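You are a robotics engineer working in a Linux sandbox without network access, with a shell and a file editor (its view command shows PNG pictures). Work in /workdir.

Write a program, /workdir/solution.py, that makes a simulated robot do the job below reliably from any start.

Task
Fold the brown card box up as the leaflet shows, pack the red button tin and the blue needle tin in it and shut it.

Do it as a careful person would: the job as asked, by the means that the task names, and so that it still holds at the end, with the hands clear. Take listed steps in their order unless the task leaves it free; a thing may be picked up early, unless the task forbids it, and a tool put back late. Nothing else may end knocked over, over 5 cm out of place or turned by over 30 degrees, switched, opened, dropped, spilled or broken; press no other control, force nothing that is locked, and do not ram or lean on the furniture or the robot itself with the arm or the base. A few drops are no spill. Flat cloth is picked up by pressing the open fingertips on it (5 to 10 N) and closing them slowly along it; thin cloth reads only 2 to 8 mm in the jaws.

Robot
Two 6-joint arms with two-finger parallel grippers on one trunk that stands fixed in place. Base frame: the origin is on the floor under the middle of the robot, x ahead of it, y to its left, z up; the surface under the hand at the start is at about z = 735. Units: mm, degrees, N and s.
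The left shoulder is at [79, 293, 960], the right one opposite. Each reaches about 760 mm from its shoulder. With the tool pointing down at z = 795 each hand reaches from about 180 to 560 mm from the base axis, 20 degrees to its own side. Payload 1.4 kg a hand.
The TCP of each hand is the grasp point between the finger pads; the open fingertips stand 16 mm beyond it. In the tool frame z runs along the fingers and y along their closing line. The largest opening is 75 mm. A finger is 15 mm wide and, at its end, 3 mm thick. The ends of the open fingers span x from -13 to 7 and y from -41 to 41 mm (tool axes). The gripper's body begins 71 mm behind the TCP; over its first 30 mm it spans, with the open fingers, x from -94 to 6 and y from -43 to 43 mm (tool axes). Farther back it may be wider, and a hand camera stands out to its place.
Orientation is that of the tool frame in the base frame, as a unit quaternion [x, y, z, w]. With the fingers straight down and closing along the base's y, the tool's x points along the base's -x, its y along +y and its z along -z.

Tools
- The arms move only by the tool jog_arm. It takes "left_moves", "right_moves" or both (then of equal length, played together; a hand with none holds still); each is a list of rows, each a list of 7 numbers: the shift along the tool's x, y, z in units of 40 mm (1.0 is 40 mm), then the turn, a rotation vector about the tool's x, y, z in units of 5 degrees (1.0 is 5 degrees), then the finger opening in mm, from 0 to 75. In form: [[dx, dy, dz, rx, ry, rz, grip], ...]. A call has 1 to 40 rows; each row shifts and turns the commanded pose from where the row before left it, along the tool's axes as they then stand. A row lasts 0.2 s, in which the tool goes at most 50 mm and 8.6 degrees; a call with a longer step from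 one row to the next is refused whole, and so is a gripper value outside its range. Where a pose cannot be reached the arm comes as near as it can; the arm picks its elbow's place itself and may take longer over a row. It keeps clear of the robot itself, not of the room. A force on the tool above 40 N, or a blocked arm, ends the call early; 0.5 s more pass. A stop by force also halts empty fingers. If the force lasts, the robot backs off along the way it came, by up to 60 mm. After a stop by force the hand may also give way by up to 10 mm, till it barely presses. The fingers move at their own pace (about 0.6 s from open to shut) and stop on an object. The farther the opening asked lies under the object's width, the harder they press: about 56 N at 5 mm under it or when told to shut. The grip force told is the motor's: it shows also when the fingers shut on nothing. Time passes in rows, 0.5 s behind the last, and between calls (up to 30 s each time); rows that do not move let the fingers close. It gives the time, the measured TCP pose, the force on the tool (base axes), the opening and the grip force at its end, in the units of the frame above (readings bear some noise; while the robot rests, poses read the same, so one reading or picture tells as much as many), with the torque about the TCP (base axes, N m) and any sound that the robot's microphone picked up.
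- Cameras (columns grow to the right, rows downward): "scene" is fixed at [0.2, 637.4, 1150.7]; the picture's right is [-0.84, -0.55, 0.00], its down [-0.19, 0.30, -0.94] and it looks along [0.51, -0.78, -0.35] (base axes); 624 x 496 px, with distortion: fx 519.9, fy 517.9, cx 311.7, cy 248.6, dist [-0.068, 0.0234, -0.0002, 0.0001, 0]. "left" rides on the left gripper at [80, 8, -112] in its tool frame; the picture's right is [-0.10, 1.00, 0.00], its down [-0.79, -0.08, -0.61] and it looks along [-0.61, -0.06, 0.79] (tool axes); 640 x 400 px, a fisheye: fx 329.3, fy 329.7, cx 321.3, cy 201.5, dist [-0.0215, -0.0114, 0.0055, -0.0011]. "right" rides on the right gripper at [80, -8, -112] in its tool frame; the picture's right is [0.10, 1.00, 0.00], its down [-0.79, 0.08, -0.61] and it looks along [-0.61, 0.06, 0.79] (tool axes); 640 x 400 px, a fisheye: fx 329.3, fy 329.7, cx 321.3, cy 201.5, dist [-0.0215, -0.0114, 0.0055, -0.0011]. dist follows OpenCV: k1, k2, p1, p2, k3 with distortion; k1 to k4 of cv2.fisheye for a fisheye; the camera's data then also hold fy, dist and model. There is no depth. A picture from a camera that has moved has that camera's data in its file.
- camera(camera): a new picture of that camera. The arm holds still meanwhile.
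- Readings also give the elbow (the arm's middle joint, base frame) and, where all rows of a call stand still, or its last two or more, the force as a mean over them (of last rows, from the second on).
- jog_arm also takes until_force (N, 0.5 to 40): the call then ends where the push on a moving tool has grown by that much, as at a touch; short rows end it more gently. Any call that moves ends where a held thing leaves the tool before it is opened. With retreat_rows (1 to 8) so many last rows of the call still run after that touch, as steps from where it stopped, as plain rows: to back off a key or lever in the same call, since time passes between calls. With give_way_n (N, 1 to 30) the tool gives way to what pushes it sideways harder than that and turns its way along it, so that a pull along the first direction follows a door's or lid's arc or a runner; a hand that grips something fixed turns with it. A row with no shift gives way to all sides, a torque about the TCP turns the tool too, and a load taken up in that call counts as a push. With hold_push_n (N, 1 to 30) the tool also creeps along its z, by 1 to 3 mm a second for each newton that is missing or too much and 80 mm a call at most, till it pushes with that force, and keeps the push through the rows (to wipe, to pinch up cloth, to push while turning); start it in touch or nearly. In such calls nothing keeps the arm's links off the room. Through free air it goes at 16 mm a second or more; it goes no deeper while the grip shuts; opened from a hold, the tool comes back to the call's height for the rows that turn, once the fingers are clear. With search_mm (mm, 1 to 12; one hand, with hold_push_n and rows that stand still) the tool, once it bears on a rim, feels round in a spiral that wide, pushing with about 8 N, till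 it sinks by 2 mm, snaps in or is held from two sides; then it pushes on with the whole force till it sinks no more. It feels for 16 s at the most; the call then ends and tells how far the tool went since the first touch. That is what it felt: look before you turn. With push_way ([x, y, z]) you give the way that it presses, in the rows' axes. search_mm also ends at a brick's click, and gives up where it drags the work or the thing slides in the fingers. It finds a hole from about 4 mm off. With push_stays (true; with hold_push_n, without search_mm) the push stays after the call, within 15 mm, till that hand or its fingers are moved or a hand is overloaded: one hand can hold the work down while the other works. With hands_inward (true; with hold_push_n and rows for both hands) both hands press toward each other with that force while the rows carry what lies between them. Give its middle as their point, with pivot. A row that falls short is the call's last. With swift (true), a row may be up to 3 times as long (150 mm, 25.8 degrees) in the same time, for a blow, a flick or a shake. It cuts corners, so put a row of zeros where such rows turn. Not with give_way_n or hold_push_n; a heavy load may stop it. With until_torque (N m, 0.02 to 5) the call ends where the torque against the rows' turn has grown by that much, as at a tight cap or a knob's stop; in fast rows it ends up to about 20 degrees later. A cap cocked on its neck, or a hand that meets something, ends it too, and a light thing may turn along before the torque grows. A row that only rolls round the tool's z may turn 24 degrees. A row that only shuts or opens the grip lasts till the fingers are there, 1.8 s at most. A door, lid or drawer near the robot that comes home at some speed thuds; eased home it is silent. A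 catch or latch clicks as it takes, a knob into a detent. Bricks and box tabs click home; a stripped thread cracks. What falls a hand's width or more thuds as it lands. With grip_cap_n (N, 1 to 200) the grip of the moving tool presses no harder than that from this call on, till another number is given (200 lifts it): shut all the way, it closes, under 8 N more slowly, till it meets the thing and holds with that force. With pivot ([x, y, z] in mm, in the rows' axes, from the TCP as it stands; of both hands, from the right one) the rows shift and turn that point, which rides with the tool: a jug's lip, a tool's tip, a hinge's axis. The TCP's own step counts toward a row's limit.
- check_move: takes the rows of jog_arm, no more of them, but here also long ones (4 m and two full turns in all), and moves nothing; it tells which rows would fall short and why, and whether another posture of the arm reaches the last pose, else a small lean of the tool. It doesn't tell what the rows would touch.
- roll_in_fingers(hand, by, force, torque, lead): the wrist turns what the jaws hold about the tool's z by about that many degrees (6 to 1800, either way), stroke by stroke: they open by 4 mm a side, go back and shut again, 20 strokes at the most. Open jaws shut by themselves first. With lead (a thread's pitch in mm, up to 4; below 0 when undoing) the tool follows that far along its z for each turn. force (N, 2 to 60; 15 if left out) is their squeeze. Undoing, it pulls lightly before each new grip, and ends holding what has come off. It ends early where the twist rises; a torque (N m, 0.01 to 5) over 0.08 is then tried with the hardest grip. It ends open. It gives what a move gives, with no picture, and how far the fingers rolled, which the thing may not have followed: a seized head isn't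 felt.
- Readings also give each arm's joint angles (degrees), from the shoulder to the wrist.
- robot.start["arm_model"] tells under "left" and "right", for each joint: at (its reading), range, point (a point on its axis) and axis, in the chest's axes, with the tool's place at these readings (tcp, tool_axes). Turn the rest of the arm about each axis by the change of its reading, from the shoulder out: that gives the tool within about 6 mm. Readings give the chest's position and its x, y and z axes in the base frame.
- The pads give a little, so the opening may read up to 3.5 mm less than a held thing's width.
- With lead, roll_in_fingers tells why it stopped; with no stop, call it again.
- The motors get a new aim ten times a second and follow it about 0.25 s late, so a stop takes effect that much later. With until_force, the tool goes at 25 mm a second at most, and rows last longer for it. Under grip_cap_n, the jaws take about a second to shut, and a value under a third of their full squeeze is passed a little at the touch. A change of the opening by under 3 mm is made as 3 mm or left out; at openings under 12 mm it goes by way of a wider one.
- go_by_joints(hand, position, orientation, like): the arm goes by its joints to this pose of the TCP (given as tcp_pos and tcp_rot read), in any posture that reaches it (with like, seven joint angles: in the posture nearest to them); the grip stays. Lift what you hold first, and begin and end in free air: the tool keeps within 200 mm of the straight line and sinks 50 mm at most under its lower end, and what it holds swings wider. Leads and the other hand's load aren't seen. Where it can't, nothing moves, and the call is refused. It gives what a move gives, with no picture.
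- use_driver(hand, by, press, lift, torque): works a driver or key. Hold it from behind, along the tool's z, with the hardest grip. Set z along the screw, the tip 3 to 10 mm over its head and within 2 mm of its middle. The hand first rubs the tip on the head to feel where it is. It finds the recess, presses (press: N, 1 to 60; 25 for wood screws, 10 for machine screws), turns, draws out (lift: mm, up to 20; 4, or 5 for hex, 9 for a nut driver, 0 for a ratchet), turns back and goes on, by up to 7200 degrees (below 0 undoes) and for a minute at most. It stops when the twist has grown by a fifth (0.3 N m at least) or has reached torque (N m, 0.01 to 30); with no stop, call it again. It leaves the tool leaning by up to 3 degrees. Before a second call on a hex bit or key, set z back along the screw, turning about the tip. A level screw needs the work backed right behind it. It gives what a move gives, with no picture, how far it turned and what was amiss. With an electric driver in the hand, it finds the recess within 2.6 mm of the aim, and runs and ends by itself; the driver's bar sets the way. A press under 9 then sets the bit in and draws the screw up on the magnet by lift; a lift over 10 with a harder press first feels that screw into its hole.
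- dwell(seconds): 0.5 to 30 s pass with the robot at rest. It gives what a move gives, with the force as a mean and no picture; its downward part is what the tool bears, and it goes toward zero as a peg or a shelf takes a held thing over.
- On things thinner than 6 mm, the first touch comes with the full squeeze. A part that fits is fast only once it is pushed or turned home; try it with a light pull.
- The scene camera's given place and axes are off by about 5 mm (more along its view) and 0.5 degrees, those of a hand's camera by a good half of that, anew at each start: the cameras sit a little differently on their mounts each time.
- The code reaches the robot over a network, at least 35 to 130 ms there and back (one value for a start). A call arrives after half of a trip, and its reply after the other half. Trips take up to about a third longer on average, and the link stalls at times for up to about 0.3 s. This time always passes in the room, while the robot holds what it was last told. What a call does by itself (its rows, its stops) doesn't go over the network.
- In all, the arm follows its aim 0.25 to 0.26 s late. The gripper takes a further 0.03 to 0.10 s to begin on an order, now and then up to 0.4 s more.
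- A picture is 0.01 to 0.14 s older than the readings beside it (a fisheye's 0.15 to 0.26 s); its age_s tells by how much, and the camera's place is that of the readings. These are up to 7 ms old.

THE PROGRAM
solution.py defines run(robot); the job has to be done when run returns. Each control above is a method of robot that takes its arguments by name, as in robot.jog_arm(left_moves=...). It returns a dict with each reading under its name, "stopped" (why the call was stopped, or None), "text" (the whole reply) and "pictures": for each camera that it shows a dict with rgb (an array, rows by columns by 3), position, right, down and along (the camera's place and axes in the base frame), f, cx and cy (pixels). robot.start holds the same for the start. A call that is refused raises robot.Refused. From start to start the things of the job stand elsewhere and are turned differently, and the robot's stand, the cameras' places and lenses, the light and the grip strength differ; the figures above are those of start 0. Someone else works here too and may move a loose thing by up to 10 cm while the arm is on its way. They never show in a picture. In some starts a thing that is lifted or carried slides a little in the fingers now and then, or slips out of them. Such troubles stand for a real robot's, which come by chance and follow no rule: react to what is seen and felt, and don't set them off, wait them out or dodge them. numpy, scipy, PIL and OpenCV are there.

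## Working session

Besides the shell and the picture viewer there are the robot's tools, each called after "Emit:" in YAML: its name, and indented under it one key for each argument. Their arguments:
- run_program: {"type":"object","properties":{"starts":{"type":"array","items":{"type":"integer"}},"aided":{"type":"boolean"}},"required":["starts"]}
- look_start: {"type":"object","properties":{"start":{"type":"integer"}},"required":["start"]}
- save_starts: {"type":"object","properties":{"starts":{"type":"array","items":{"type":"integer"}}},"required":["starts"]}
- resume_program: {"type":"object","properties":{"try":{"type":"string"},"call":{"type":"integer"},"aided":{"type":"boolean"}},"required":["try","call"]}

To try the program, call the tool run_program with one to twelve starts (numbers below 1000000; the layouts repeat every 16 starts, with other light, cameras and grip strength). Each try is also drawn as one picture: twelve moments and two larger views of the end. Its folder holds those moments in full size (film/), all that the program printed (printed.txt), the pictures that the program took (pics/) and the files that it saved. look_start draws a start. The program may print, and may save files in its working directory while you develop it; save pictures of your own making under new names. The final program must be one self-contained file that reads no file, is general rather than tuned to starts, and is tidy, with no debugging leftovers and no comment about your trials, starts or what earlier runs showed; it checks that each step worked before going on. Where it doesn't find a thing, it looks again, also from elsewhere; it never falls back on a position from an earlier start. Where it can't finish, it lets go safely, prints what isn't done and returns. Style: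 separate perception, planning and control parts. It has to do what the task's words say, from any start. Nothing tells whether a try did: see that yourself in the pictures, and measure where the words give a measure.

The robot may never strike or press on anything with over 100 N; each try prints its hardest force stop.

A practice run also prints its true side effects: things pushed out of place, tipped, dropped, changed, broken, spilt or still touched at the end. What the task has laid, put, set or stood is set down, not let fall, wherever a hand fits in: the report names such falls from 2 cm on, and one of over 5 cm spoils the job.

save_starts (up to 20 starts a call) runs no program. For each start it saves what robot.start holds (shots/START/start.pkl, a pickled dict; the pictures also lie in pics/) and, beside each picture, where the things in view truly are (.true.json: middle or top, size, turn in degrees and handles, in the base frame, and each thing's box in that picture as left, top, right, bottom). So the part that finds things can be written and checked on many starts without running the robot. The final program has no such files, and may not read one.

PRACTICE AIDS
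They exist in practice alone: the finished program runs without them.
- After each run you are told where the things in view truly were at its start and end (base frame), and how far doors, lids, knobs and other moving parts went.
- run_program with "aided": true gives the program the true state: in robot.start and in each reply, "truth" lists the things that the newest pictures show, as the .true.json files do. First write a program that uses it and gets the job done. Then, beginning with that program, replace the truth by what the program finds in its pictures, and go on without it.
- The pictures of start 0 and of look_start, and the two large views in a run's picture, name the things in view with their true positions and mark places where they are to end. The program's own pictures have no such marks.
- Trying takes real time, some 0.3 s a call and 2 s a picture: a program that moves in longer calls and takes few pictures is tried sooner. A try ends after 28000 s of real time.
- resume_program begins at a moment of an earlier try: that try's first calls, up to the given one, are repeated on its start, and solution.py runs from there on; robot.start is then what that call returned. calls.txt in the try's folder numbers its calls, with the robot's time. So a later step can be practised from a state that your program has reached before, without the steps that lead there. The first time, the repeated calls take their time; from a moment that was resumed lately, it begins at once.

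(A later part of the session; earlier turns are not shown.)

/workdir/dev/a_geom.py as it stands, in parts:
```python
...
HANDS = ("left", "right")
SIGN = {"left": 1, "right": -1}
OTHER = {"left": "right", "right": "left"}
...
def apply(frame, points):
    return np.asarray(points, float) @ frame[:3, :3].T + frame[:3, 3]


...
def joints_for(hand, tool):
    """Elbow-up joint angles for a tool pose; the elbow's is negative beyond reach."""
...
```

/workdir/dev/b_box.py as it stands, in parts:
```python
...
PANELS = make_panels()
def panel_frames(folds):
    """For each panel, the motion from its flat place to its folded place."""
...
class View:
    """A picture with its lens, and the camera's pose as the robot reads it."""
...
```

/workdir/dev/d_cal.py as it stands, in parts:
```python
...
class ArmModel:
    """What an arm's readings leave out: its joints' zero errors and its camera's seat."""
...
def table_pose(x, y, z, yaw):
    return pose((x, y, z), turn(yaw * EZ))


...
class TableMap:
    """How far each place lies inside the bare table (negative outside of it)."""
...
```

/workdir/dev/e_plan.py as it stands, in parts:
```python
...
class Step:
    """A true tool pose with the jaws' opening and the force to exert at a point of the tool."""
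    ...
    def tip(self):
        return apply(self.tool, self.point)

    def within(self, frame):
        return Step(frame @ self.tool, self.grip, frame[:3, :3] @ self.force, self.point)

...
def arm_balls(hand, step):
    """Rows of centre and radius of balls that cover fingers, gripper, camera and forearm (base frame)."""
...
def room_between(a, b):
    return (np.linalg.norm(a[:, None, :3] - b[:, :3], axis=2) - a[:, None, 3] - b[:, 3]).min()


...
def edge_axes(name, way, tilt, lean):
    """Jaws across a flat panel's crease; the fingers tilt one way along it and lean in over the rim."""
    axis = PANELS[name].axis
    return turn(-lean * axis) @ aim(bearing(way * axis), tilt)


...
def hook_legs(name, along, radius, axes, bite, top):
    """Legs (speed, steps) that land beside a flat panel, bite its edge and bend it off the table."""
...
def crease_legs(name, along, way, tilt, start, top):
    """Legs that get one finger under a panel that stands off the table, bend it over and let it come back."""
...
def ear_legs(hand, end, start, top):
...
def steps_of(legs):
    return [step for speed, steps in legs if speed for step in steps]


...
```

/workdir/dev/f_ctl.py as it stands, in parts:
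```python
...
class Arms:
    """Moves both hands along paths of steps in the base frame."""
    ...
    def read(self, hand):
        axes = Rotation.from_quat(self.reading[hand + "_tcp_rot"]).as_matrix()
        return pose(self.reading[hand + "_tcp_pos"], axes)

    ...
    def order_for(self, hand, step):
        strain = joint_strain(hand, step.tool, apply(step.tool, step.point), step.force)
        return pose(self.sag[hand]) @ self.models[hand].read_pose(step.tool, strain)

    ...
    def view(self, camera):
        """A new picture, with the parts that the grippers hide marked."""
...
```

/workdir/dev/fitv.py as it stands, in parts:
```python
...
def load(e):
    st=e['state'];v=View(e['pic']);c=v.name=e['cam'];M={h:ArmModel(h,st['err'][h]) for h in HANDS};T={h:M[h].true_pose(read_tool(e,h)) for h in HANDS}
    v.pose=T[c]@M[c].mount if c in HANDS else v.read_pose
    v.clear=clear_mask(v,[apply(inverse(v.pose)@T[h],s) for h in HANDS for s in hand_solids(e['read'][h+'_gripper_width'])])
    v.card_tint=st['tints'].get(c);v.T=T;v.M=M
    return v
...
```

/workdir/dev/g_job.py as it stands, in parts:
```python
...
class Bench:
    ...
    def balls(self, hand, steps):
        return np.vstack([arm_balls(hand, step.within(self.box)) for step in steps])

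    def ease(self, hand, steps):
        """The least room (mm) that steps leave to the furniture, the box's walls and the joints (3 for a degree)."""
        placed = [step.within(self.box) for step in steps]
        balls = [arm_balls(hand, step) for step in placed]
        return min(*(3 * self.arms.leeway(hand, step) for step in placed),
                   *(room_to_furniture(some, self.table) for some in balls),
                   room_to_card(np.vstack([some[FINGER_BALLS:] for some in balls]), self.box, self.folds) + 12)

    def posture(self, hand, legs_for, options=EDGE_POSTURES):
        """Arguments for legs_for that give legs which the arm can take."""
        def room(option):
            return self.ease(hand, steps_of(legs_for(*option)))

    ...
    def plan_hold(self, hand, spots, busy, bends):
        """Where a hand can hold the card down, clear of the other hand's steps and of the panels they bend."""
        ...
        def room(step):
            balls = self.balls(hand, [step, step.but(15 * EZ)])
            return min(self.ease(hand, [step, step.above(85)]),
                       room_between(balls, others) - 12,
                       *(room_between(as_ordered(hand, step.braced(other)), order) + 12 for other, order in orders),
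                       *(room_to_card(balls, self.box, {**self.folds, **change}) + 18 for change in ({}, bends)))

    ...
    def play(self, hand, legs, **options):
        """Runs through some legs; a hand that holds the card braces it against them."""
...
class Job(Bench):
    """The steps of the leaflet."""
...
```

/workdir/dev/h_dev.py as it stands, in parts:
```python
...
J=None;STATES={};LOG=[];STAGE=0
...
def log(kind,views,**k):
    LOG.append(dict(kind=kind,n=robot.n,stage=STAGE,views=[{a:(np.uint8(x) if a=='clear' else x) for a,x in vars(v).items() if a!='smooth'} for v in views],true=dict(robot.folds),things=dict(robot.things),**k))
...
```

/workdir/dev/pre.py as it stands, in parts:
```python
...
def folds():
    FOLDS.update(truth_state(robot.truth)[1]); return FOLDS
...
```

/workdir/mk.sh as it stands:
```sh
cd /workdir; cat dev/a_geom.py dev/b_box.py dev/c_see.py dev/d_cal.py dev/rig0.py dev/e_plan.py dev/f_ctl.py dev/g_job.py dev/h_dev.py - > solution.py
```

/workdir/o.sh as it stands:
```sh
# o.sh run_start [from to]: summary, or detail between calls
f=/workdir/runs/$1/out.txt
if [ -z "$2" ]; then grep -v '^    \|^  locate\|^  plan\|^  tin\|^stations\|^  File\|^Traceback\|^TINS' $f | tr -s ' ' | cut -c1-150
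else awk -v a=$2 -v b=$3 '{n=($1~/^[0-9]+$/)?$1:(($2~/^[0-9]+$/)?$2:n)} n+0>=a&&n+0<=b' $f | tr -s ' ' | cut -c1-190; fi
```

```bash
cd /workdir && sh o.sh 045_start12; sh o.sh 045_start12 74 100; cat dev/dbg.py | head -40
```

```text
 carry blue [ 380. -310. 731.2]
LOOK 42 t64 [435 0 y37]<427 3 y37> q0.98
 carry red [450. 315. 731.2]
LOOK 66 t95 [435 0 y37]<427 3 y37> q0.98
!! 86 ['stopped in row 16 (left hand): the force on the tool passed its limit at 46 N (the readings are from after the stop); the commanded pose is no
folding up the left side: a move fell short (stopped in row 16 (left hand): the force on the tool passed its limit at 46 N (the readings are from afte
LOOK 97 t136 [437 -2 y37]<428 0 y37> q0.88 ls=77/78 lfe=-13/-14 lbe=-13/-14
LOOK 113 t170 [437 -1 y37]<428 1 y37> q0.88 ls=69/71 lfe=-12/-13 lbe=-15/-14
LOOK 129 t200 [437 -1 y37]<428 1 y37> q0.89 ls=69/71 lfe=-12/-13 lbe=-14/-14
LOOK 145 t230 [436 -1 y37]<427 2 y37> q0.88 ls=69/70 lfe=-12/-12 lbe=-14/-13
LOOK 161 t261 [436 0 y37]<427 2 y37> q0.89 ls=68/70 lfe=-11/-12 lbe=-14/-13
<run_path>.Unfinished: folding up the left side

real 339 cpu 30
 locate 76 l [ 0.6 1.8 -1.3 0. ] 100/104
 locate 77 r [ 1.2 1.7 -2.2 0.2] 109/111
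 78 r [ -3.2 -27.3 -1.8] e[-3.2 -2.3 -1.8] F[-4 -1 20] 
 79 l [ -1.3 128.8 -1.2] e[-1.3 0.3 0.8] F[-1 3 10] 
 80 l [ -3.9 120.2 -0.2] e[-3.9 0.1 1.8] F[-2 16 11] 
 81 l [ 6.2 70.2 37.2] e[ 6.2 -39. 6. ] F[-2 2 0] ls=7
 82 l [ 0.5 120.8 42.4] e[ 0.5 -1.7 -2.2] F[ 1 -5 -2] <427 4 736 y37 t0>
 83 l [ 0.7 129.4 9.8] e[ 0.7 1.2 -2. ] F[ 1 -4 -2] w55.0/0.0N 
 84 l [ -0.9 132.8 -1.3] e[-0.9 4.7 0.9] F[-2 7 21] 
 85 l [ -2.6 128.9 -0.1] e[-2.6 8.8 2. ] F[-1 17 26] w31.7/4.2N 
!! 86 ['stopped in row 16 (left hand): the force on the tool passed its limit at 46 N (the readings are from after the stop); the commanded pose is now the me']
folding up the left side: a move fell short (stopped in row 16 (left hand): the force on the tool passed its limit at 46 N (the readings are from after the stop); the commanded pose is now t
LOOK 97 t136 [437 -2 y37]<428 0 y37> q0.88 ls=77/78 lfe=-13/-14 lbe=-13/-14
 plan l ease 27 z[ 0.3 -0.4 -0.9]; hold [ 0. -25.] ease 46 apart 35 card 52
def draw(view,cam,folds,search=None,sc=1):
    im=cv2.resize(view.rgb,None,fx=sc,fy=sc,interpolation=cv2.INTER_CUBIC)
    if hasattr(view,'clear'):
        cs,_=cv2.findContours((view.clear>.5).astype(np.uint8),cv2.RETR_LIST,cv2.CHAIN_APPROX_SIMPLE); cv2.drawContours(im,[(c*sc).astype(np.int32) for c in cs],-1,(0,120,255),1)
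    if search is None:
      for F,p in zip(stacked_frames(folds),PANELS.values()):
        o=np.c_[p.outline,np.full(len(p.outline),0)]
        P=np.concatenate([np.linspace(a,b,8) for a,b in zip(o,np.roll(o,-1,0))])
        cv2.polylines(im,[(((view.project(cam,apply(F,P))+.5)*sc-.5)*16).astype(np.int32)],True,(255,0,255),1,cv2.LINE_AA,4)
    else:
        px=view.project(cam,carry(stacked_frames(folds)[search.panel],search.flat))
        for u,s in zip(px,search.sure): cv2.circle(im,tuple((((u+.5)*sc-.5)*16).astype(int)),20,(0,255,255) if s>.4 else (255,0,0),-1,cv2.LINE_AA,4)
    return im
def sheet(ims,cols,sc=1,out='/workdir/v/a.png'):
    h=max(i.shape[0] for i in ims);w=max(i.shape[1] for i in ims)
    W=np.zeros((h*((len(ims)+cols-1)//cols),w*cols,3),np.uint8)
    for k,i in enumerate(ims): W[h*(k//cols):h*(k//cols)+i.shape[0],w*(k%cols):w*(k%cols)+i.shape[1]]=i
    cv2.imwrite(out,cv2.resize(W[...,::-1],None,fx=sc,fy=sc,interpolation=cv2.INTER_AREA))
def true_box(tr):
    (c,yaw,_),f=truth_state(tr); A=[];Bp=[]
    fr=panel_frames(f)
    for t in tr:
        if 'pivot' in t:
            n=t['name'][15:];n=SHORT.get(n,n);p=PANELS[n]
            if p.parent=='floor' or (n in('top','inner','lid') and max(abs(v) for v in f.values())<1): A.append(p.pivot[:2]);Bp.append(t['pivot'][:2])
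    A.append([0,0]);Bp.append(c[:2]);A=np.array(A);Bp=np.array(Bp)
    r=least_squares(lambda x:np.r_[(A@turn(x[2]*EZ)[:2,:2].T+x[:2]-Bp).ravel(),x[2]-yaw],[c[0],c[1],yaw]).x
    return pose([r[0],r[1],736.5],turn(r[2]*EZ))
def read_tool(e,h): return pose(e['read'][h+'_tcp_pos'],Rotation.from_quat(e['read'][h+'_tcp_rot']).as_matrix())
```

```bash
cd /workdir && cat dev/d_cal.py
```

```text
TIP_MARKS = vec((6.5, -39.3, 16), (6.5, 39.3, 16))


def find_fingertips(hand, views):
    """Pixels of the open fingers' tips, from views with different backgrounds."""
    view, mount = views[0], CAMERA_MOUNT[hand]
    grey = np.mean([v.rgb.mean(2) / v.rgb[100:250, 180:460].mean() for v in views], 0).astype(np.float32)
    grey = cv2.GaussianBlur(grey, (0, 0), 0.8)
    slope = np.dstack([cv2.Sobel(grey, cv2.CV_32F, 1, 0), cv2.Sobel(grey, cv2.CV_32F, 0, 1)])
    shifts = np.mgrid[-22:22.1:0.25, -22:22.1:0.25].reshape(2, -1).T
    found = []
    for mark, s in zip(TIP_MARKS, (-1, 1)):
        rim = vec((6.5, 42.8, 2), (6.5, 40.6, 16), (6.5, 37.9, 16), (-2, 37.7, 16)) * (1, s, 1)
        corners = view.project(mount, rim)
        total = 0
        for a, b in zip(corners, corners[1:]):
            normal = unit(b - a)[::-1] * (-s, s)
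            line = np.linspace(a, b, 10)[1:-1]
            total = total + np.sqrt(np.maximum(sample(slope, line[:, None] + shifts) @ normal, 0)).mean(0)
        found.append(view.project(mount, mark) + shifts[np.argmax(total)])
    return np.array(found)


class ArmModel:
    """What an arm's readings leave out: its joints' zero errors and its camera's seat."""

    def __init__(self, hand, errors=np.zeros(12)):
        self.hand = hand
        self.errors = errors
        self.mount = nudge(errors[6:]) @ CAMERA_MOUNT[hand]

    def true_pose(self, read):
        return tool_pose(self.hand, joints_for(self.hand, read) + self.errors[:6])

    def read_pose(self, true, strain=0.0):
        return tool_pose(self.hand, joints_for(self.hand, true) - self.errors[:6] + strain)


def table_pose(x, y, z, yaw):
    return pose((x, y, z), turn(yaw * EZ))


def yaw_of(frame):
    return atan2(frame[1, 0], frame[0, 0])


def sight_blank(view, box):
    """A list with the sighting of the flat blank in a hand's view, if it is there."""
    mount = CAMERA_MOUNT[view.name]
    tool = aim_by_silhouette(view, inverse(box) @ view.pose) @ inverse(mount)
    x, information, (search,) = fit_edges([view], lambda p: ([tool @ nudge(p) @ mount], {}),
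                                          [15, 15, 15, 4, 4, 4], [14, 8, 4, 2, 1])
    if (search.sure > 0.4).sum() < 0.75 * max(len(search.sure), 60):
        return []
    return [(view.name, view.read_tool, tool @ nudge(x), information)]


def calibrate(sightings, fingertips, box):
    """Arm models and the box's pose that explain the sightings of the flat blank, and the misfit.

    A sighting is (hand, read tool pose, tool pose in the box's frame for the
    nominal camera seat, information on the latter).
    """
    spread = np.r_[np.tile([1.5, 1, 1.5, 3, 3, 3, 2.5, 2.5, 2.5, 0.3, 0.3, 0.3], 2), 30, 30, 10, 10]
    noise = np.diag([0.7, 0.7, 0.7, 0.2, 0.2, 0.2]) ** 2
    scales = [np.linalg.cholesky(np.linalg.inv(np.linalg.inv(s[3] + 1e-4 * np.eye(6)) + noise)).T
              for s in sightings]

    def unpack(x):
        return {h: ArmModel(h, x[12 * k:12 * k + 12]) for k, h in enumerate(HANDS)}, box @ table_pose(*x[24:])

    def misses(x):
        arms, frame = unpack(x)
        out = [x / spread]
        for (hand, read, seen, _), scale in zip(sightings, scales):
            arm = arms[hand]
            error = inverse(frame @ seen) @ arm.true_pose(read) @ nudge(arm.errors[6:])
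            out.append(scale @ np.r_[error[:3, 3], turn_of(error)])
        for hand, (view, pixels) in fingertips.items():
            out.append((view.project(arms[hand].mount, TIP_MARKS) - pixels).ravel() / 0.3)
        return np.concatenate(out)

    fit = least_squares(misses, np.zeros(len(spread)), loss="soft_l1", f_scale=2, x_scale=spread, ftol=1e-4)
    return (*unpack(fit.x), np.sqrt(np.mean(fit.fun**2)))



def fit_box(views, box, folds, blurs):
    """Refines the box's pose and its folds. Also gives the cameras' poses in its frame and the share of edges found."""
    bent = [name for name in folds if folds[name]]
    first = 3 + 6 * len(views)

    def unpack(p):
        return box @ table_pose(p[0], p[1], 0, p[2]), {**folds, **{n: folds[n] + d for n, d in zip(bent, p[first:])}}

    def scene_for(p):
        frame, angles = unpack(p)
        return [inverse(frame) @ view.pose @ nudge(p[3 + 6 * k:]) for k, view in enumerate(views)], angles

    spread = [15, 15, 5] + [3, 3, 3, 0.5, 0.5, 0.5] * len(views) + [4] * len(bent)
    p, _, searches = fit_edges(views, scene_for, spread, blurs)
    return (*unpack(p), scene_for(p)[0], (np.concatenate([search.sure for search in searches]) > 0.4).mean())


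def scan_folds(views, cameras, folds, guesses):
    """The folds that fit the views best: from the best guess on, each of its panels is tried at all angles."""
    cards = [evidence(view, "card") for view in views]

    def agreement(trial):
        total = 0.0
        for view, camera, card in zip(views, cameras, cards):
            search = EdgeSearch(view, camera, trial, 5)
            total += (search.match(np.zeros(len(search.score)), 1.5)[1] - 0.3).sum()
            total += (silhouette(view, camera, trial) * card).sum() / 50
        return total

    best = max(({**folds, **guess} for guess in guesses), key=agreement)
    for name in guesses[0]:
        angles = range(-90 if "ear" in name else 0, 130, 3)
        best = max(({**best, name: angle} for angle in (best[name], *angles)),
                   key=lambda trial: agreement(trial) - min(2, abs(trial[name] - best[name]) / 10))
    return best


def read_box(views, box, folds, guesses):
    """The box's pose, its folds and the share of its edges that was found, given guesses at what has changed."""
    def read_from(frame):
        frame, _, cameras, _ = fit_box(views, frame, {**folds, **guesses[0]}, [8, 4, 2])
        frame, angles, _, share = fit_box(views, frame, scan_folds(views, cameras, folds, guesses), [4, 2, 1])
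        return frame, angles, share

    readings = [read_from(box)]
    for guess in guesses[:2]:
        solids = panel_solids({**folds, **guess})
        rough, _ = search_outline(views, "card", solids, box, 160, range(-40, 41, 5), 4)
        if all(far_apart(rough, reading[0], 15, 6) for reading in readings):
            readings.append(read_from(search_outline(views, "card", solids, rough, 40, range(-6, 7, 2), 4)[0]))
    return max(readings, key=lambda reading: reading[2])


def find_tin(views, name, near, reach):
    """A tin's pose near a place, and how well the views bear it out."""
    tin = TINS[name]
    turns = 360 / len(tin.turns)
    rough, _ = search_outline(views, name, [tin.solid], pose(near), reach, np.arange(0, turns, 15), 3)
    return search_outline(views, name, [tin.solid], rough, 12, range(-14, 15, 2), 1)


def find_tins(views, height):
    return {name: find_tin(views, name, (420, 0, height), 480)[0] for name in TINS}


class TableMap:
    """How far each place lies inside the bare table (negative outside of it)."""

    CELL = 5
    PLACES = np.moveaxis(np.mgrid[0:1000:CELL, -700:700:CELL], 0, -1).astype(float)

    def __init__(self, views, height, loose):
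        self.height = height
        ground = np.pad(self.PLACES, ((0, 0), (0, 0), (0, 1)), constant_values=height)
        votes = sum(sample(evidence(view, "table"), view.project(view.pose, ground)) for view in views)
        bare = (votes > 0) | (self.distance_to(loose) < 15)
        bare = cv2.morphologyEx(bare.astype(np.uint8), cv2.MORPH_CLOSE, np.ones((5, 5), np.uint8))
        self.depth = self.distances(bare) - self.distances(1 - bare)

    def distances(self, mask):
        return self.CELL * cv2.distanceTransform(mask, cv2.DIST_L2, 5)

    def cells(self, points):
        return ((np.asarray(points)[..., :2] - self.PLACES[0, 0]) / self.CELL)[..., ::-1]

    def distance_to(self, solids):
        free = np.ones(self.PLACES.shape[:2], np.uint8)
        for solid in solids:
            cv2.fillConvexPoly(free, cv2.convexHull(np.int32(16 * self.cells(solid))), 0, shift=4)
        return self.distances(free)

    def at(self, chart, points):
        return sample(chart, self.cells(points))

    def room(self, points):
        return self.at(self.depth, points)
```

```bash
cd /workdir && sh mk.sh <<'E'
RESUME='045_start12/85'
def main():
    name='left side';hand='left'
    def legs_for(way,tilt): return hook_legs(name,0,49,edge_axes(name,way,tilt,10),12,45)+crease_legs(name,0,way,tilt,8,166)
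    po=J.posture(hand,legs_for);print(po,J.arms.sag)
    J.split=1
    sp,st=legs_for(*po)[8]
    try: J.play(hand,[(sp,st[:15])])
    except Trouble as t: print(t)
    for c in('scene','left','right'): J.arms.view(c)
E
```

```text
(no output)
```

Emit:
resume_program:
  try: "045_start12"
  call: 85
  aided: true

```text
start 12: the program ran to its end; ended at 133 s after 18 calls; force stops 0; side effects: kit box is still touched; kit box left side is still touched; picture: runs/046_start12/film.png
truly, at the start (base frame, mm): brown card box middle [427.0, 3.0, 736.0], turned -53.0 degrees; red button tin middle [410.0, 262.0, 744.0], turned -70.0 degrees; brown card box inside top [429.0, 4.0, 738.0], turned -53.0 degrees; blue needle tin middle [398.0, -246.0, 744.0], turned -104.0 degrees; brown card box left side middle [366.0, 84.0, 736.0], turned to -0.0 degrees (shut 90.0, open 0.0); brown card box left back ear middle [446.0, 145.0, 736.0], turned to 0.0 degrees (shut 90.0, open 0.0); brown card box left front ear middle [285.0, 22.0, 736.0], turned to -0.0 degrees (shut 90.0, open 0.0); brown card box left lid wing middle [532.0, 197.0, 736.0], turned to 0.0 degrees (shut 90.0, open 0.0); brown card box back wall middle [508.0, 65.0, 736.0], turned to -0.0 degrees (shut 90.0, open 0.0); brown card box front wall middle [347.0, -58.0, 736.0], turned to -0.0 degrees (shut 90.0, open 0.0); brown card box lid middle [584.0, 123.0, 736.0], turned to 0.0 degrees (shut 90.0, open 0.0); brown card box wall top middle [324.0, -75.0, 736.0], turned to -0.0 degrees (shut 90.0, open 0.0); brown card box inner wall middle [302.0, -91.0, 736.0], turned to 0.0 degrees (shut 90.0, open 0.0); brown card box right side middle [488.0, -77.0, 736.0], turned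 to -0.0 degrees (shut 90.0, open 0.0); brown card box right back ear middle [568.0, -16.0, 736.0], turned to 0.0 degrees (shut 90.0, open 0.0); brown card box lid flap middle [657.0, 178.0, 736.0], turned to 0.0 degrees (shut 90.0, open 0.0)
truly, at the end (base frame, mm): brown card box middle [428.0, 3.0, 736.0], turned -53.0 degrees; red button tin middle [441.0, 315.0, 744.0], turned -56.0 degrees; brown card box inside top [429.0, 4.0, 738.0], turned -53.0 degrees; blue needle tin middle [370.0, -307.0, 744.0], turned -99.0 degrees; brown card box left side middle [394.0, 48.0, 750.0], turned to 147.3 degrees (shut 90.0, open 0.0); brown card box right side middle [489.0, -77.0, 737.0], turned to 0.0 degrees (shut 90.0, open 0.0); brown card box left back ear middle [468.0, 112.0, 760.0], turned to -27.7 degrees (shut 90.0, open 0.0); brown card box left front ear middle [311.0, -6.0, 761.0], turned to -27.7 degrees (shut 90.0, open 0.0); brown card box front wall middle [347.0, -58.0, 737.0], turned to 0.0 degrees (shut 90.0, open 0.0); brown card box back wall middle [509.0, 64.0, 736.0], turned to 0.0 degrees (shut 90.0, open 0.0); brown card box right front ear middle [407.0, -139.0, 737.0], turned to 0.0 degrees (shut 90.0, open 0.0); brown card box right back ear middle [569.0, -17.0, 737.0], turned to 0.0 degrees (shut 90.0, open 0.0); brown card box wall top middle [325.0, -74.0, 737.0], turned to -0.0 degrees (shut 90.0, open 0.0); brown card box inner wall middle [303.0, -91.0, 737.0], turned to -0.0 degrees (shut 90.0, open 0.0); brown card box lid middle [585.0, 122.0, 736.0], turned to -0.0 degrees (shut 90.0, open 0.0); brown card box left lid wing middle [533.0, 196.0, 737.0], turned to 0.0 degrees (shut 90.0, open 0.0)
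truly, parts that move: brown card box left side turns from 90 (shut) to 0 (open) degrees: -0 at the start, -0 to 147.3 on the way, 147.3 at the end; brown card box left back ear turns from 90 (shut) to 0 (open) degrees: 0 at the start, -27.7 to 0 on the way, -27.7 at the end; brown card box left front ear turns from 90 (shut) to 0 (open) degrees: -0 at the start, -27.7 to -0 on the way, -27.7 at the end; brown card box left lid wing turns from 90 (shut) to 0 (open) degrees: 0 at the start, 0 to 0 on the way, 0 at the end; brown card box back wall turns from 90 (shut) to 0 (open) degrees: -0 at the start, -0 to -0 on the way, 0 at the end; brown card box front wall turns from 90 (shut) to 0 (open) degrees: -0 at the start, -0 to -0 on the way, 0 at the end; brown card box lid turns from 90 (shut) to 0 (open) degrees: 0 at the start, 0 to 0 on the way, -0 at the end; brown card box wall top turns from 90 (shut) to 0 (open) degrees: -0 at the start, -0 to -0 on the way, -0 at the end
```

```bash
cd /workdir && tr -s ' ' < runs/046_start12/out.txt | cut -c1-150; ls runs/046_start12/pics; cat dev/mont.py
```

```text
(1, 15) {'left': array([-0.3, -0.4, -0.3]), 'right': array([ 0.9, -0. , 0.2])}
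 86 l [ -2.4 128.4 0.7] e[-2.4 5.2 1.9] F[ 0 12 17] w31.7/4.8N <427 4 736 y37 t0> ls=7
 87 l [ -0.7 118.9 4.6] e[-0.7 -3.2 0.6] F[ 1 8 -2] w31.7/3.9N <428 3 736 y37 t0>
 88 l [ -0.5 118.6 8.7] e[-0.5 -2.1 -0.3] F[ 1 9 -2] ls=13
 89 l [ -0.5 117.9 12.2] e[-0.5 -0.7 -1.6] F[ 2 6 -1] ls=17
 90 l [ -0.3 116.3 17. ] e[-0.3 0. -1.4] F[ 2 5 -1] ls=24
 91 l [ -0.1 112.6 25.3] e[-0.1 2.4 -1.5] F[ 0 3 -1] ls=35
 92 l [ -0.2 109.5 29.1] e[-0.2 7.7 -3.7] F[1 4 0] ls=40
 93 l [ 0.4 92.9 36.7] e[ 0.4 -0. -0. ] F[ 0 5 -2] ls=64
 94 l [ 0.5 83.1 40.5] e[ 0.5 -1.6 1.3] F[-1 5 -3] ls=78
 95 l [ 0.4 75.5 41.4] e[ 0.4 -0.5 1.4] F[-1 7 0] ls=90
 96 l [ 0.3 68.1 40.6] e[0.3 0.2 1.5] F[-1 4 2] ls=101
 97 l [ 0.7 58.4 37.4] e[ 0.7 -1.4 1. ] F[-1 6 3] ls=116
 98 l [ 0.5 51.6 32.9] e[ 0.5 -0.9 0.9] F[-1 5 4] w28.9/0.6N ls=128
 99 l [ 0.6 46.4 27.3] e[0.6 0.1 1.1] F[0 8 8] w28.9/0.6N lbe=-8 lfe=-8 ls=139
 100 l [ 0.1 43.4 22.3] e[0.1 2. 3. ] F[-3 14 21] w28.9/0.1N lbe=-23 lfe=-23 ls=146
real 24 cpu 1
122_scene.json
122_scene.png
123_left.json
123_left.png
124_right.json
124_right.png
import sys
from PIL import Image
# mont.py out cols scale files...
out,cols,sc=sys.argv[1],int(sys.argv[2]),float(sys.argv[3]); fs=sys.argv[4:]
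ims=[]
for f in fs:
    f,*c=f.split(':'); im=Image.open(f).convert('RGB')
    if c: im=im.crop(tuple(map(int,c[0].split(','))))
    ims.append(im.resize((int(im.width*sc),int(im.height*sc)),Image.LANCZOS))
w=max(i.width for i in ims);h=max(i.height for i in ims)
W=Image.new('RGB',(w*cols,h*((len(ims)+cols-1)//cols)))
for k,i in enumerate(ims): W.paste(i,(w*(k%cols),h*(k//cols)))
W.save(out)
```

```bash
cd /workdir && sh o.sh 045_start12 101 112; echo; sh o.sh 045_start9 60 110 | grep -v locate | cut -c1-120 | tail -28; python3 dev/mont.py v/a.png 2 1 runs/046_start12/pics/123_left.png runs/046_start12/pics/124_right.png
```

```text
 locate 101 l [ 1. 1.4 -1.1 -0. ] 71/81
 locate 102 r [-1.1 1.2 -2.2 0.1] 165/174
 103 r [ -1.8 -28.5 -1.5] e[-1.8 -3.5 -1.5] F[ 1 -1 19] <428 0 736 y37 t0> lbe=-14 lfe=-14 ls=78
 104 l [-0.7 93.5 37.7] e[-0.7 -0.6 -0.4] F[-2 0 2] 
 105 l [ 0.1 85.4 37.8] e[ 0.1 -0.6 -0.3] F[-1 2 0] 
 106 l [-0.1 37.1 5.3] e[-0.1 0.4 -0.2] F[0 1 9] ls=72
 108 l [ 0.3 80.2 39.5] e[ 0.3 -5. 0.4] F[ 2 -4 -2] 

 60 l [ -1.5 131.7 -1.9] e[-1.5 3.5 0.2] F[ 0 1 15] 
 61 l [ -2.1 121.8 -0.3] e[-2.1 1.7 1.8] F[-5 15 13] 
!! 62 ['stopped in row 16 (left hand): the force on the tool passed its limit at 42 N (the readings are from after the s
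folding up the left side: a move fell short (stopped in row 16 (left hand): the force on the tool passed its limit at 42
LOOK 73 t113 [347 -93 y8]<343 -89 y8> q0.86 ls=77/78 lfe=-14/-14 lbe=-14/-14
 plan l ease 27 z[ 0.3 -0.4 -0.9]; hold [ 0. -25.] ease 46 apart 36 card 52
 79 r [ -2.4 -28.1 -1.6] e[-2.4 -3.1 -1.6] F[-3 -2 24] <344 -88 736 y8 t0> lbe=-14 lfe=-14 ls=78
 80 l [ 0. 95.4 38.4] e[0. 1.5 0.4] F[0 0 1] 
 81 l [ 0.2 86.3 38.1] e[0.2 0.3 0. ] F[-2 4 1] 
 82 l [ 3.5 30.7 15.6] e[ 3.5 -6. 10.1] F[-3 11 22] lbe=-79 lfe=-79 ls=162
 84 l [ 0.6 83.7 39.3] e[ 0.6 -1.6 0.2] F[ 2 -3 -2] lbe=-44 lfe=-44 ls=95
LOOK 89 t143 [349 -89 y8]<344 -87 y8> q0.83 ls=95/95 lfe=-44/-44 lbe=-40/-44
 plan r ease 67 z[ 0.3 0.2 -1. ]; hold [ 0. 25.] ease 20 apart 25 card 4
 95 l [-1.9 31.2 -3.1] e[-1.9 6.2 -3.1] F[-1 1 20] <344 -87 736 y8 t0>
 96 r [ -0.9 -128.9 -0.9] e[-0.9 -0.4 1.1] F[-2 1 6] 
 97 r [ -1.4 -119.6 -1. ] e[-1.4 0.5 1. ] F[ -4 -13 11] 
 98 r [ -0.5 -111.1 29.9] e[-0.5 -2. -1.3] F[ 2 -9 0] <345 -87 736 y8 t0> rs=37
 99 r [ 0.3 -121.8 44.7] e[0.3 0.7 0.1] F[ 0 0 -2] rs=13
 100 r [ 0.3 -129.9 13.5] e[ 0.3 -1.8 1.7] F[-1 1 2] 
 101 r [ -0.2 -129.9 -0.7] e[-0.2 -1.8 1.5] F[-1 0 8] 
 102 r [ -1.5 -116.6 0.4] e[-1.5 3.5 2.5] F[ 0 -9 3] 
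 103 r [ -2.8 -41.3 18.5] e[-2.8 -3. 6.4] F[ -3 -13 29] rbe=-34 rfe=-34 rs=150
 105 r [ 0.3 -88.7 37.8] e[ 0.3 -0.1 -0.4] F[ 4 0 -1] <345 -86 736 y8 t0> rbe=-39 rfe=-39 rs=92
LOOK 110 t190 [349 -89 y8]<345 -87 y8> q0.80 rs=93/92 rfe=-39/-39 rbe=-38/-39
```

View /workdir/v/a.png

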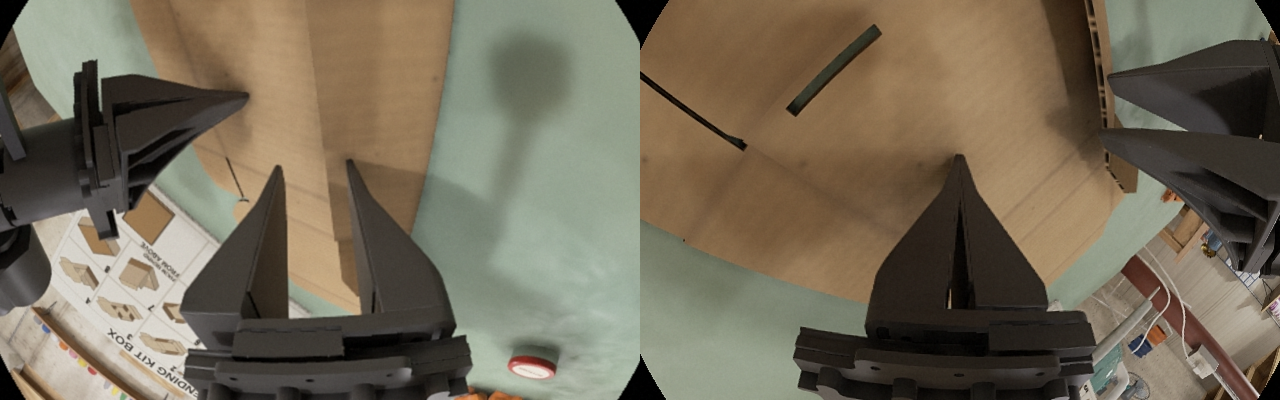

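```bash
cd /workdir; tr -s ' ' < runs/045_start9/out.txt | awk '/LOOK 110/{f=1} f' | cut -c1-260 | head -24; grep stations runs/045_*/out.txt | tr -s ' '| cut -c1-250; sh o.sh 045_start10 | tail -8;  sh o.sh 045_start3 | tail -8; cat dev/all.py dev/t15.py
```

```text
LOOK 110 t190 [349 -89 y8]<345 -87 y8> q0.80 rs=93/92 rfe=-39/-39 rbe=-38/-39
 locate 114 l [-0.5 -0.1 -1.5 -0.3] 146/180
 115 l [-0.5 74.4 25.7] e[-0.5 0.1 -0.2] F[ 1 -1 0] w2.4/14.7N <345 -88 737 y8 t0> ls=90
 116 l [ 22.1 161.7 25.9] e[-0.9 0.4 -2. ] F[ 2 -3 -1] w2.4/13.9N <344 0 737 y0 t0>
 117 l [ 23.3 161.9 24.8] e[ 0.3 0.7 -1.1] F[0 0 1] 
LOOK 122 t212 [349 -2 y-0]<344 0 y0> q0.76
 plan l ease -6 z[ 0.1 -0.6 -0.8]; hold [ 45. -30.] ease 37 apart 34 card 15
 locate 126 l [ 0.4 2.6 -1.5 -0. ] 166/173
 locate 127 r [ 0.5 -1.4 -0.2 0.3] 203/256
 128 r [ 42.2 -34.3 -1.4] e[-2.8 -4.3 -1.4] F[ 1 0 15] <344 0 736 y0 t0>
!! 129 ["left hand out of reach, approached as far as the arm can: row 9 (row 9: the arm would meet the robot's body; short by 8.0 mm and 4.0 degrees)"]
folding in the left front ear: a move fell short (out of reach)
!! 130 ["left hand out of reach, approached as far as the arm can: row 6 (row 6: the arm would meet the robot's body; short by 8.0 mm and 0.0 degrees)"]
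LOOK 140 t238 [358 -5 y-1]<340 -3 y0> q0.60 lfe=0/5 rfe=-34/-39
 plan l ease 2 z[ 0.1 -0.6 -0.8]; hold [ 45. -30.] ease 37 apart 34 card 15
 locate 144 l [-12.7 3.9 -0.8 0. ] 143/175
 locate 145 r [-11.7 -2.4 -0.3 0.6] 170/230
 146 r [ 42.3 -35. -1.4] e[-2.7 -5. -1.4] F[-2 -2 20] <340 -3 736 y0 t0> lfe=5
!! 147 ["left hand out of reach, approached as far as the arm can: row 6 (row 6: the arm would meet the robot's body; short by 4.0 mm and 2.0 degrees)"]
folding in the left front ear: a move fell short (out of reach)
!! 148 ["left hand out of reach, approached as far as the arm can: row 6 (row 6: the arm would meet the robot's body; short by 5.0 mm and 0.0 degrees)"]
LOOK 158 t264 [339 -8 y-1]<334 -5 y0> q0.70 lfe=6/5
 plan l ease -14 z[ 0.1 -0.6 -0.8]; hold [ 45. -30.] ease 37 apart 34 card 18
 locate 162 l [-1.3 3.3 -0.7 -0.5] 140/162
runs/045_start10/out.txt:stations right [('ears', array([390., 0.]), 0), ('front', array([430., 0.]), -55), ('wings', array([350., 0.]), 0), ('lid', array([400., 60.]), -68)]
runs/045_start12/out.txt:stations right [('ears', array([390., 0.]), 0), ('front', array([430., 0.]), -55), ('wings', array([350., 0.]), 0), ('lid', array([400., 60.]), -68)]
runs/045_start3/out.txt:stations right [('ears', array([390., 0.]), 0), ('front', array([450., -20.]), -55), ('wings', array([350., -10.]), 0), ('lid', array([400., 50.]), -68)]
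runs/045_start9/out.txt:stations right [('ears', array([350., 0.]), 0), ('front', array([410., 0.]), -55), ('wings', array([350., 0.]), 0), ('lid', array([400., 60.]), -68)]
LOOK 121 t184 [428 13 y-27]<431 14 y-27> q0.69 rs=83/84 rfe=-10/-10 rbe=-10/-11
LOOK 137 t215 [428 12 y-27]<431 13 y-27> q0.82 rs=66/67 rfe=-5/-10 rbe=-12/-10
LOOK 153 t245 [428 12 y-27]<432 13 y-27> q0.82 rs=66/67 rfe=-5/-9 rbe=-12/-10
LOOK 169 t276 [430 11 y-27]<433 12 y-27> q0.83 rs=66/67 rfe=-5/-9 rbe=-12/-10
LOOK 185 t307 [431 10 y-28]<434 11 y-28> q0.82 rs=66/67 rfe=-5/-9 rbe=-12/-10
<run_path>.Unfinished: folding up the right side

real 400 cpu 31
LOOK 118 t184 [462 -17 y-32]<458 -18 y-33> q0.73 rs=84/84 rfe=-12/-12 rbe=-12/-12
LOOK 134 t215 [462 -16 y-32]<458 -19 y-32> q0.78 rs=69/69 rfe=-11/-12 rbe=-13/-12
LOOK 150 t246 [462 -17 y-32]<458 -19 y-32> q0.78 rs=68/69 rfe=-11/-11 rbe=-13/-12
LOOK 166 t276 [462 -17 y-32]<458 -19 y-32> q0.78 rs=68/68 rfe=-11/-11 rbe=-13/-12
LOOK 182 t307 [462 -17 y-32]<458 -19 y-32> q0.80 rs=67/68 rfe=-11/-11 rbe=-13/-12
<run_path>.Unfinished: folding up the right side

real 407 cpu 32
for _f in ['a_geom','b_box','c_see','d_cal','rig0','dbg','e_plan','f_ctl','g_job']: exec(compile(open(f'/workdir/dev/{_f}.py').read(),_f,'exec'))
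exec(open('/workdir/dev/all.py').read())
def views(s):
    B,L=pickle.load(open(f'/workdir/runs/044_start{s}/views.pkl','rb'));V=[]
    for d in L: v=View.__new__(View);vars(v).update(d);v.smooth=cv2.blur(v.rgb,(3,3));V.append(v)
    return B,V
if __name__=='__main__':
  ims=[]
  for s,box,ks in ((2,(402,114,736.5,5),(9,10)),(9,(336,-96,736.5,10),(3,4))):
    B,V=views(s);box=table_pose(*box)
    for k in ks:
        v=V[k];v.pose=v.read_tool@CAMERA_MOUNT[v.name]
        r,f=search_outline([v],'card',panel_solids({}),box,120,range(-15,16,3),4);print(r[:3,3],yaw_of(r),f)
        ims+=[draw(v,inverse(r)@v.pose,{}),np.dstack([np.uint8(127+127*evidence(v,'card'))]*3)]
  sheet(ims,4,.5)
```

```bash
cd /workdir && cat > dev/off.py <<'E'
exec(open('/workdir/dev/all.py').read())
import pickle
np.set_printoptions(precision=1,suppress=True,linewidth=170)
def job(name):
    d,n=name.split('/');S=pickle.load(open('/workdir/runs/'+d+'/states.pkl','rb'));st=S[int(n)]
    A=Arms.__new__(Arms);vars(A).update(st['arms']);A.models={h:ArmModel(h,st['err'][h]) for h in HANDS};A.step={h:Step(**st['step'][h]) for h in HANDS}
    T=TableMap.__new__(TableMap);vars(T).update(S['table']);J=Job.__new__(Job);vars(J).update(st['job']);J.arms=A;J.table=T;J.hold={}
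    return J
def logs(d):
    L=pickle.load(open(f'/workdir/runs/{d}/log.pkl','rb'))
    for e in L:
        V=[]
        for x in e['views']: v=View.__new__(View);vars(v).update(x);v.smooth=cv2.blur(v.rgb,(3,3));v.clear=np.float32(v.clear);V.append(v)
        e['views']=V
    return L
E
cat > /tmp/a.py <<'E'
exec(open('/workdir/dev/off.py').read())
J=job('045_start9/128');h='left'
for s in steps_of(ear_legs(h,'front',-50,130)):
    w=s.within(J.frames[h]);o=Step(J.arms.order_for(h,w),0);out=[]
    for t in (w,o):
        b=arm_balls(h,t);d=np.hypot(np.maximum(b[:,0]-150,0),np.maximum(b[:,2]-890,0))-b[:,3];out+=[d.argmin(),round(d.min()),b[d.argmin(),:3].round()]
    print(s.tip.round(),*out,joints_for(h,o.tool).round())
E
python3 /tmp/a.py; grep -n "129\|147" runs/045_start9/calls.txt | head -4 | cut -c1-200; python3 dev/mont.py v/a.png 2 1 start0/pics/000_scene.png
```

```text
[-75. 124.  15.] 6 64 [239. 120. 875.] 10 64 [239. 175. 835.] [ 26.  15. 153.  -9.  56. -57.]
[-92. 120.  15.] 6 46 [221. 116. 875.] 6 46 [221. 119. 876.] [ 29.  13. 157. -12.  58. -54.]
[-92. 120.  15.] 6 46 [221. 116. 875.] 10 44 [219. 170. 835.] [ 29.  13. 157. -12.  57. -53.]
[-103.  114.   15.] 6 36 [211. 110. 875.] 10 35 [210. 163. 835.] [ 32.  12. 158. -15.  58. -50.]
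[-111.  104.   15.] 6 27 [202. 100. 875.] 6 27 [202. 102. 877.] [ 36.  12. 159. -17.  60. -47.]
[-117.   94.   15.] 6 22 [197.  90. 875.] 6 22 [197.  92. 877.] [ 39.  12. 159. -19.  61. -44.]
[-120.   83.   15.] 6 14 [189.  76. 873.] 6 16 [191.  77. 875.] [ 44.  12. 159. -22.  66. -40.]
[-120.   72.   15.] 6 4 [179.  57. 869.] 6 6 [181.  58. 869.] [ 51.  13. 158. -24.  76. -35.]
[-117.   60.   15.] 6 -3 [172.  38. 863.] 6 0 [175.  38. 863.] [ 57.  15. 156. -25.  86. -32.]
[-111.   49.   15.] 6 -5 [170.  18. 856.] 6 -2 [173.  19. 855.] [ 62.  18. 152. -23.  94. -30.]
[-102.   40.   15.] 13 -3 [171.  62. 918.] 13 2 [178.  62. 918.] [ 64.  21. 146. -16.  99. -29.]
[-91.  34.  14.] 13 0 [177.  39. 916.] 13 5 [184.  40. 916.] [ 64.  24. 139.  -9. 103. -29.]
[-78.  31.  13.] 13 3 [185.  20. 912.] 13 10 [193.  22. 912.] [ 64.  28. 133.  -3. 107. -29.]
[-67.  31.  11.] 13 10 [194.  11. 909.] 13 17 [202.  14. 909.] [ 64.  30. 129.   1. 109. -30.]
[-56.  34.  10.] 13 18 [204.   5. 905.] 13 25 [212.   8. 905.] [ 63.  33. 126.   4. 110. -31.]
[-46.  39.   8.] 13 26 [213.   2. 901.] 13 33 [220.   6. 901.] [ 61.  34. 124.   7. 112. -32.]
[-53.  35.  15.] 13 22 [206.   4. 910.] 13 29 [214.   7. 910.] [ 62.  32. 125.   6. 110. -31.]
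[-66.  31.  15.] 13 12 [195.  10. 912.] 13 19 [202.  13. 912.] [ 64.  30. 129.   2. 108. -30.]
[-79.  31.  15.] 13 4 [184.  23. 915.] 13 10 [191.  25. 914.] [ 65.  27. 134.  -2. 106. -29.]
[-95.  36.  15.] 13 -1 [174.  47. 918.] 13 3 [181.  49. 917.] [ 64.  23. 141. -10. 101. -29.]
[-108.   45.   15.] 13 -4 [169.  76. 918.] 13 -1 [175.  77. 917.] [ 63.  19. 150. -19.  96. -29.]
129:129 223.7 s jog_arm
147:147 250.4 s jog_arm
```

View /workdir/runs/045_start9/film.png

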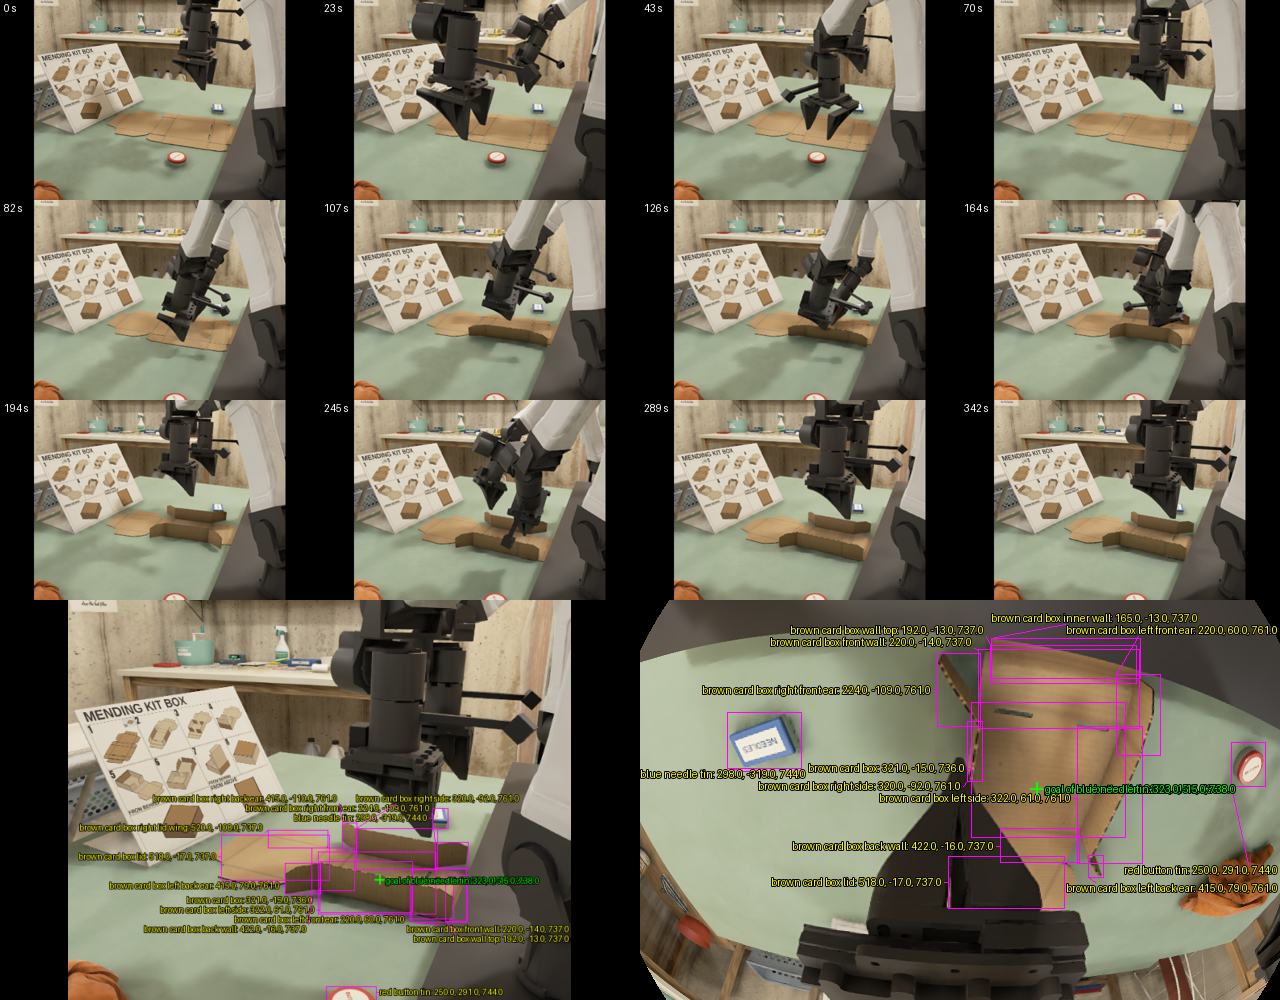

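```bash
cd /workdir && cat > /tmp/a.py <<'E'
exec(open('/workdir/dev/off.py').read())
J=job('045_start9/128');J.arms.models={h:ArmModel(h) for h in HANDS}
J.folds.update({k:0 for k in J.folds if 'ear' in k})
rim=np.vstack([apply(f,PANELS[n].rim) for n,f in panel_frames(J.folds).items()])
for yaw in (0,-20,-30,-40,-55):
  for y in (-60,0,60):
    ext=apply(table_pose(0,0,0,yaw),rim)[:,0].max();x=650-ext
    J.box=table_pose(x,y,J.box[2,3],yaw);out=[]
    for h in HANDS:
      for end in('front','back'):
        st=steps_of(ear_legs(h,end,-45,130));s=SIGN[h]
        spots = [(45, -30 * s), (100, -30 * s)] if end == "front" else [(-35, -30 * s)]
        H=J.plan_hold(OTHER[h],spots,st,{})
        out.append('%s%s %d/%d/%d'%(h[0],end[0],J.ease(h,st),J.ease(OTHER[h],[H]),room_between(J.balls(OTHER[h],[H]),J.balls(h,st))))
    print(yaw,round(x),y,out,'table',round(J.table.room(apply(J.box,rim)).min()))
E
time python3 /tmp/a.py
```

```text
0 344 -60 ['lf -9/36/34', 'lb 44/22/57', 'rf -9/37/34', 'rb 45/33/34'] table -11
0 344 0 ['lf -9/36/34', 'lb 44/27/34', 'rf -9/37/34', 'rb 45/27/34'] table -9
0 344 60 ['lf -9/37/34', 'lb 44/32/34', 'rf -9/37/34', 'rb 45/23/57'] table -11
-20 344 -60 ['lf 5/37/35', 'lb 44/29/40', 'rf -25/39/58', 'rb 45/27/50'] table 0
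-20 344 0 ['lf 5/37/37', 'lb 44/27/42', 'rf -25/37/47', 'rb 45/31/42'] table -10
-20 344 60 ['lf 5/37/39', 'lb 44/27/42', 'rf -25/33/35', 'rb 45/33/34'] table 8
-30 357 -60 ['lf 31/37/37', 'lb -50/23/43', 'rf -20/37/34', 'rb 45/33/34'] table 7
-30 357 0 ['lf 31/38/40', 'lb 21/27/39', 'rf -20/39/38', 'rb 45/36/35'] table 14
-30 357 60 ['lf -8/38/43', 'lb 44/27/39', 'rf -20/39/41', 'rb 45/38/31'] table 23
-40 380 -60 ['lf 20/38/41', 'lb -192/28/16', 'rf -20/23/28', 'rb 45/38/36'] table 15
-40 380 0 ['lf -11/39/44', 'lb -113/23/48', 'rf -20/30/19', 'rb 45/39/31'] table 20
-40 380 60 ['lf -43/39/42', 'lb -54/12/37', 'rf -20/24/23', 'rb 45/39/26'] table 25
-55 418 -60 ['lf -40/39/42', 'lb -405/30/38', 'rf -20/11/-25', 'rb 45/39/28'] table 15
-55 418 0 ['lf -63/38/38', 'lb -320/24/11', 'rf -20/4/-20', 'rb 45/29/55'] table 24
-55 418 60 ['lf -87/37/35', 'lb -247/25/6', 'rf -72/25/-39', 'rb 45/38/29'] table 29
real	0m8.759s
user	0m8.878s
sys	0m0.044s
```

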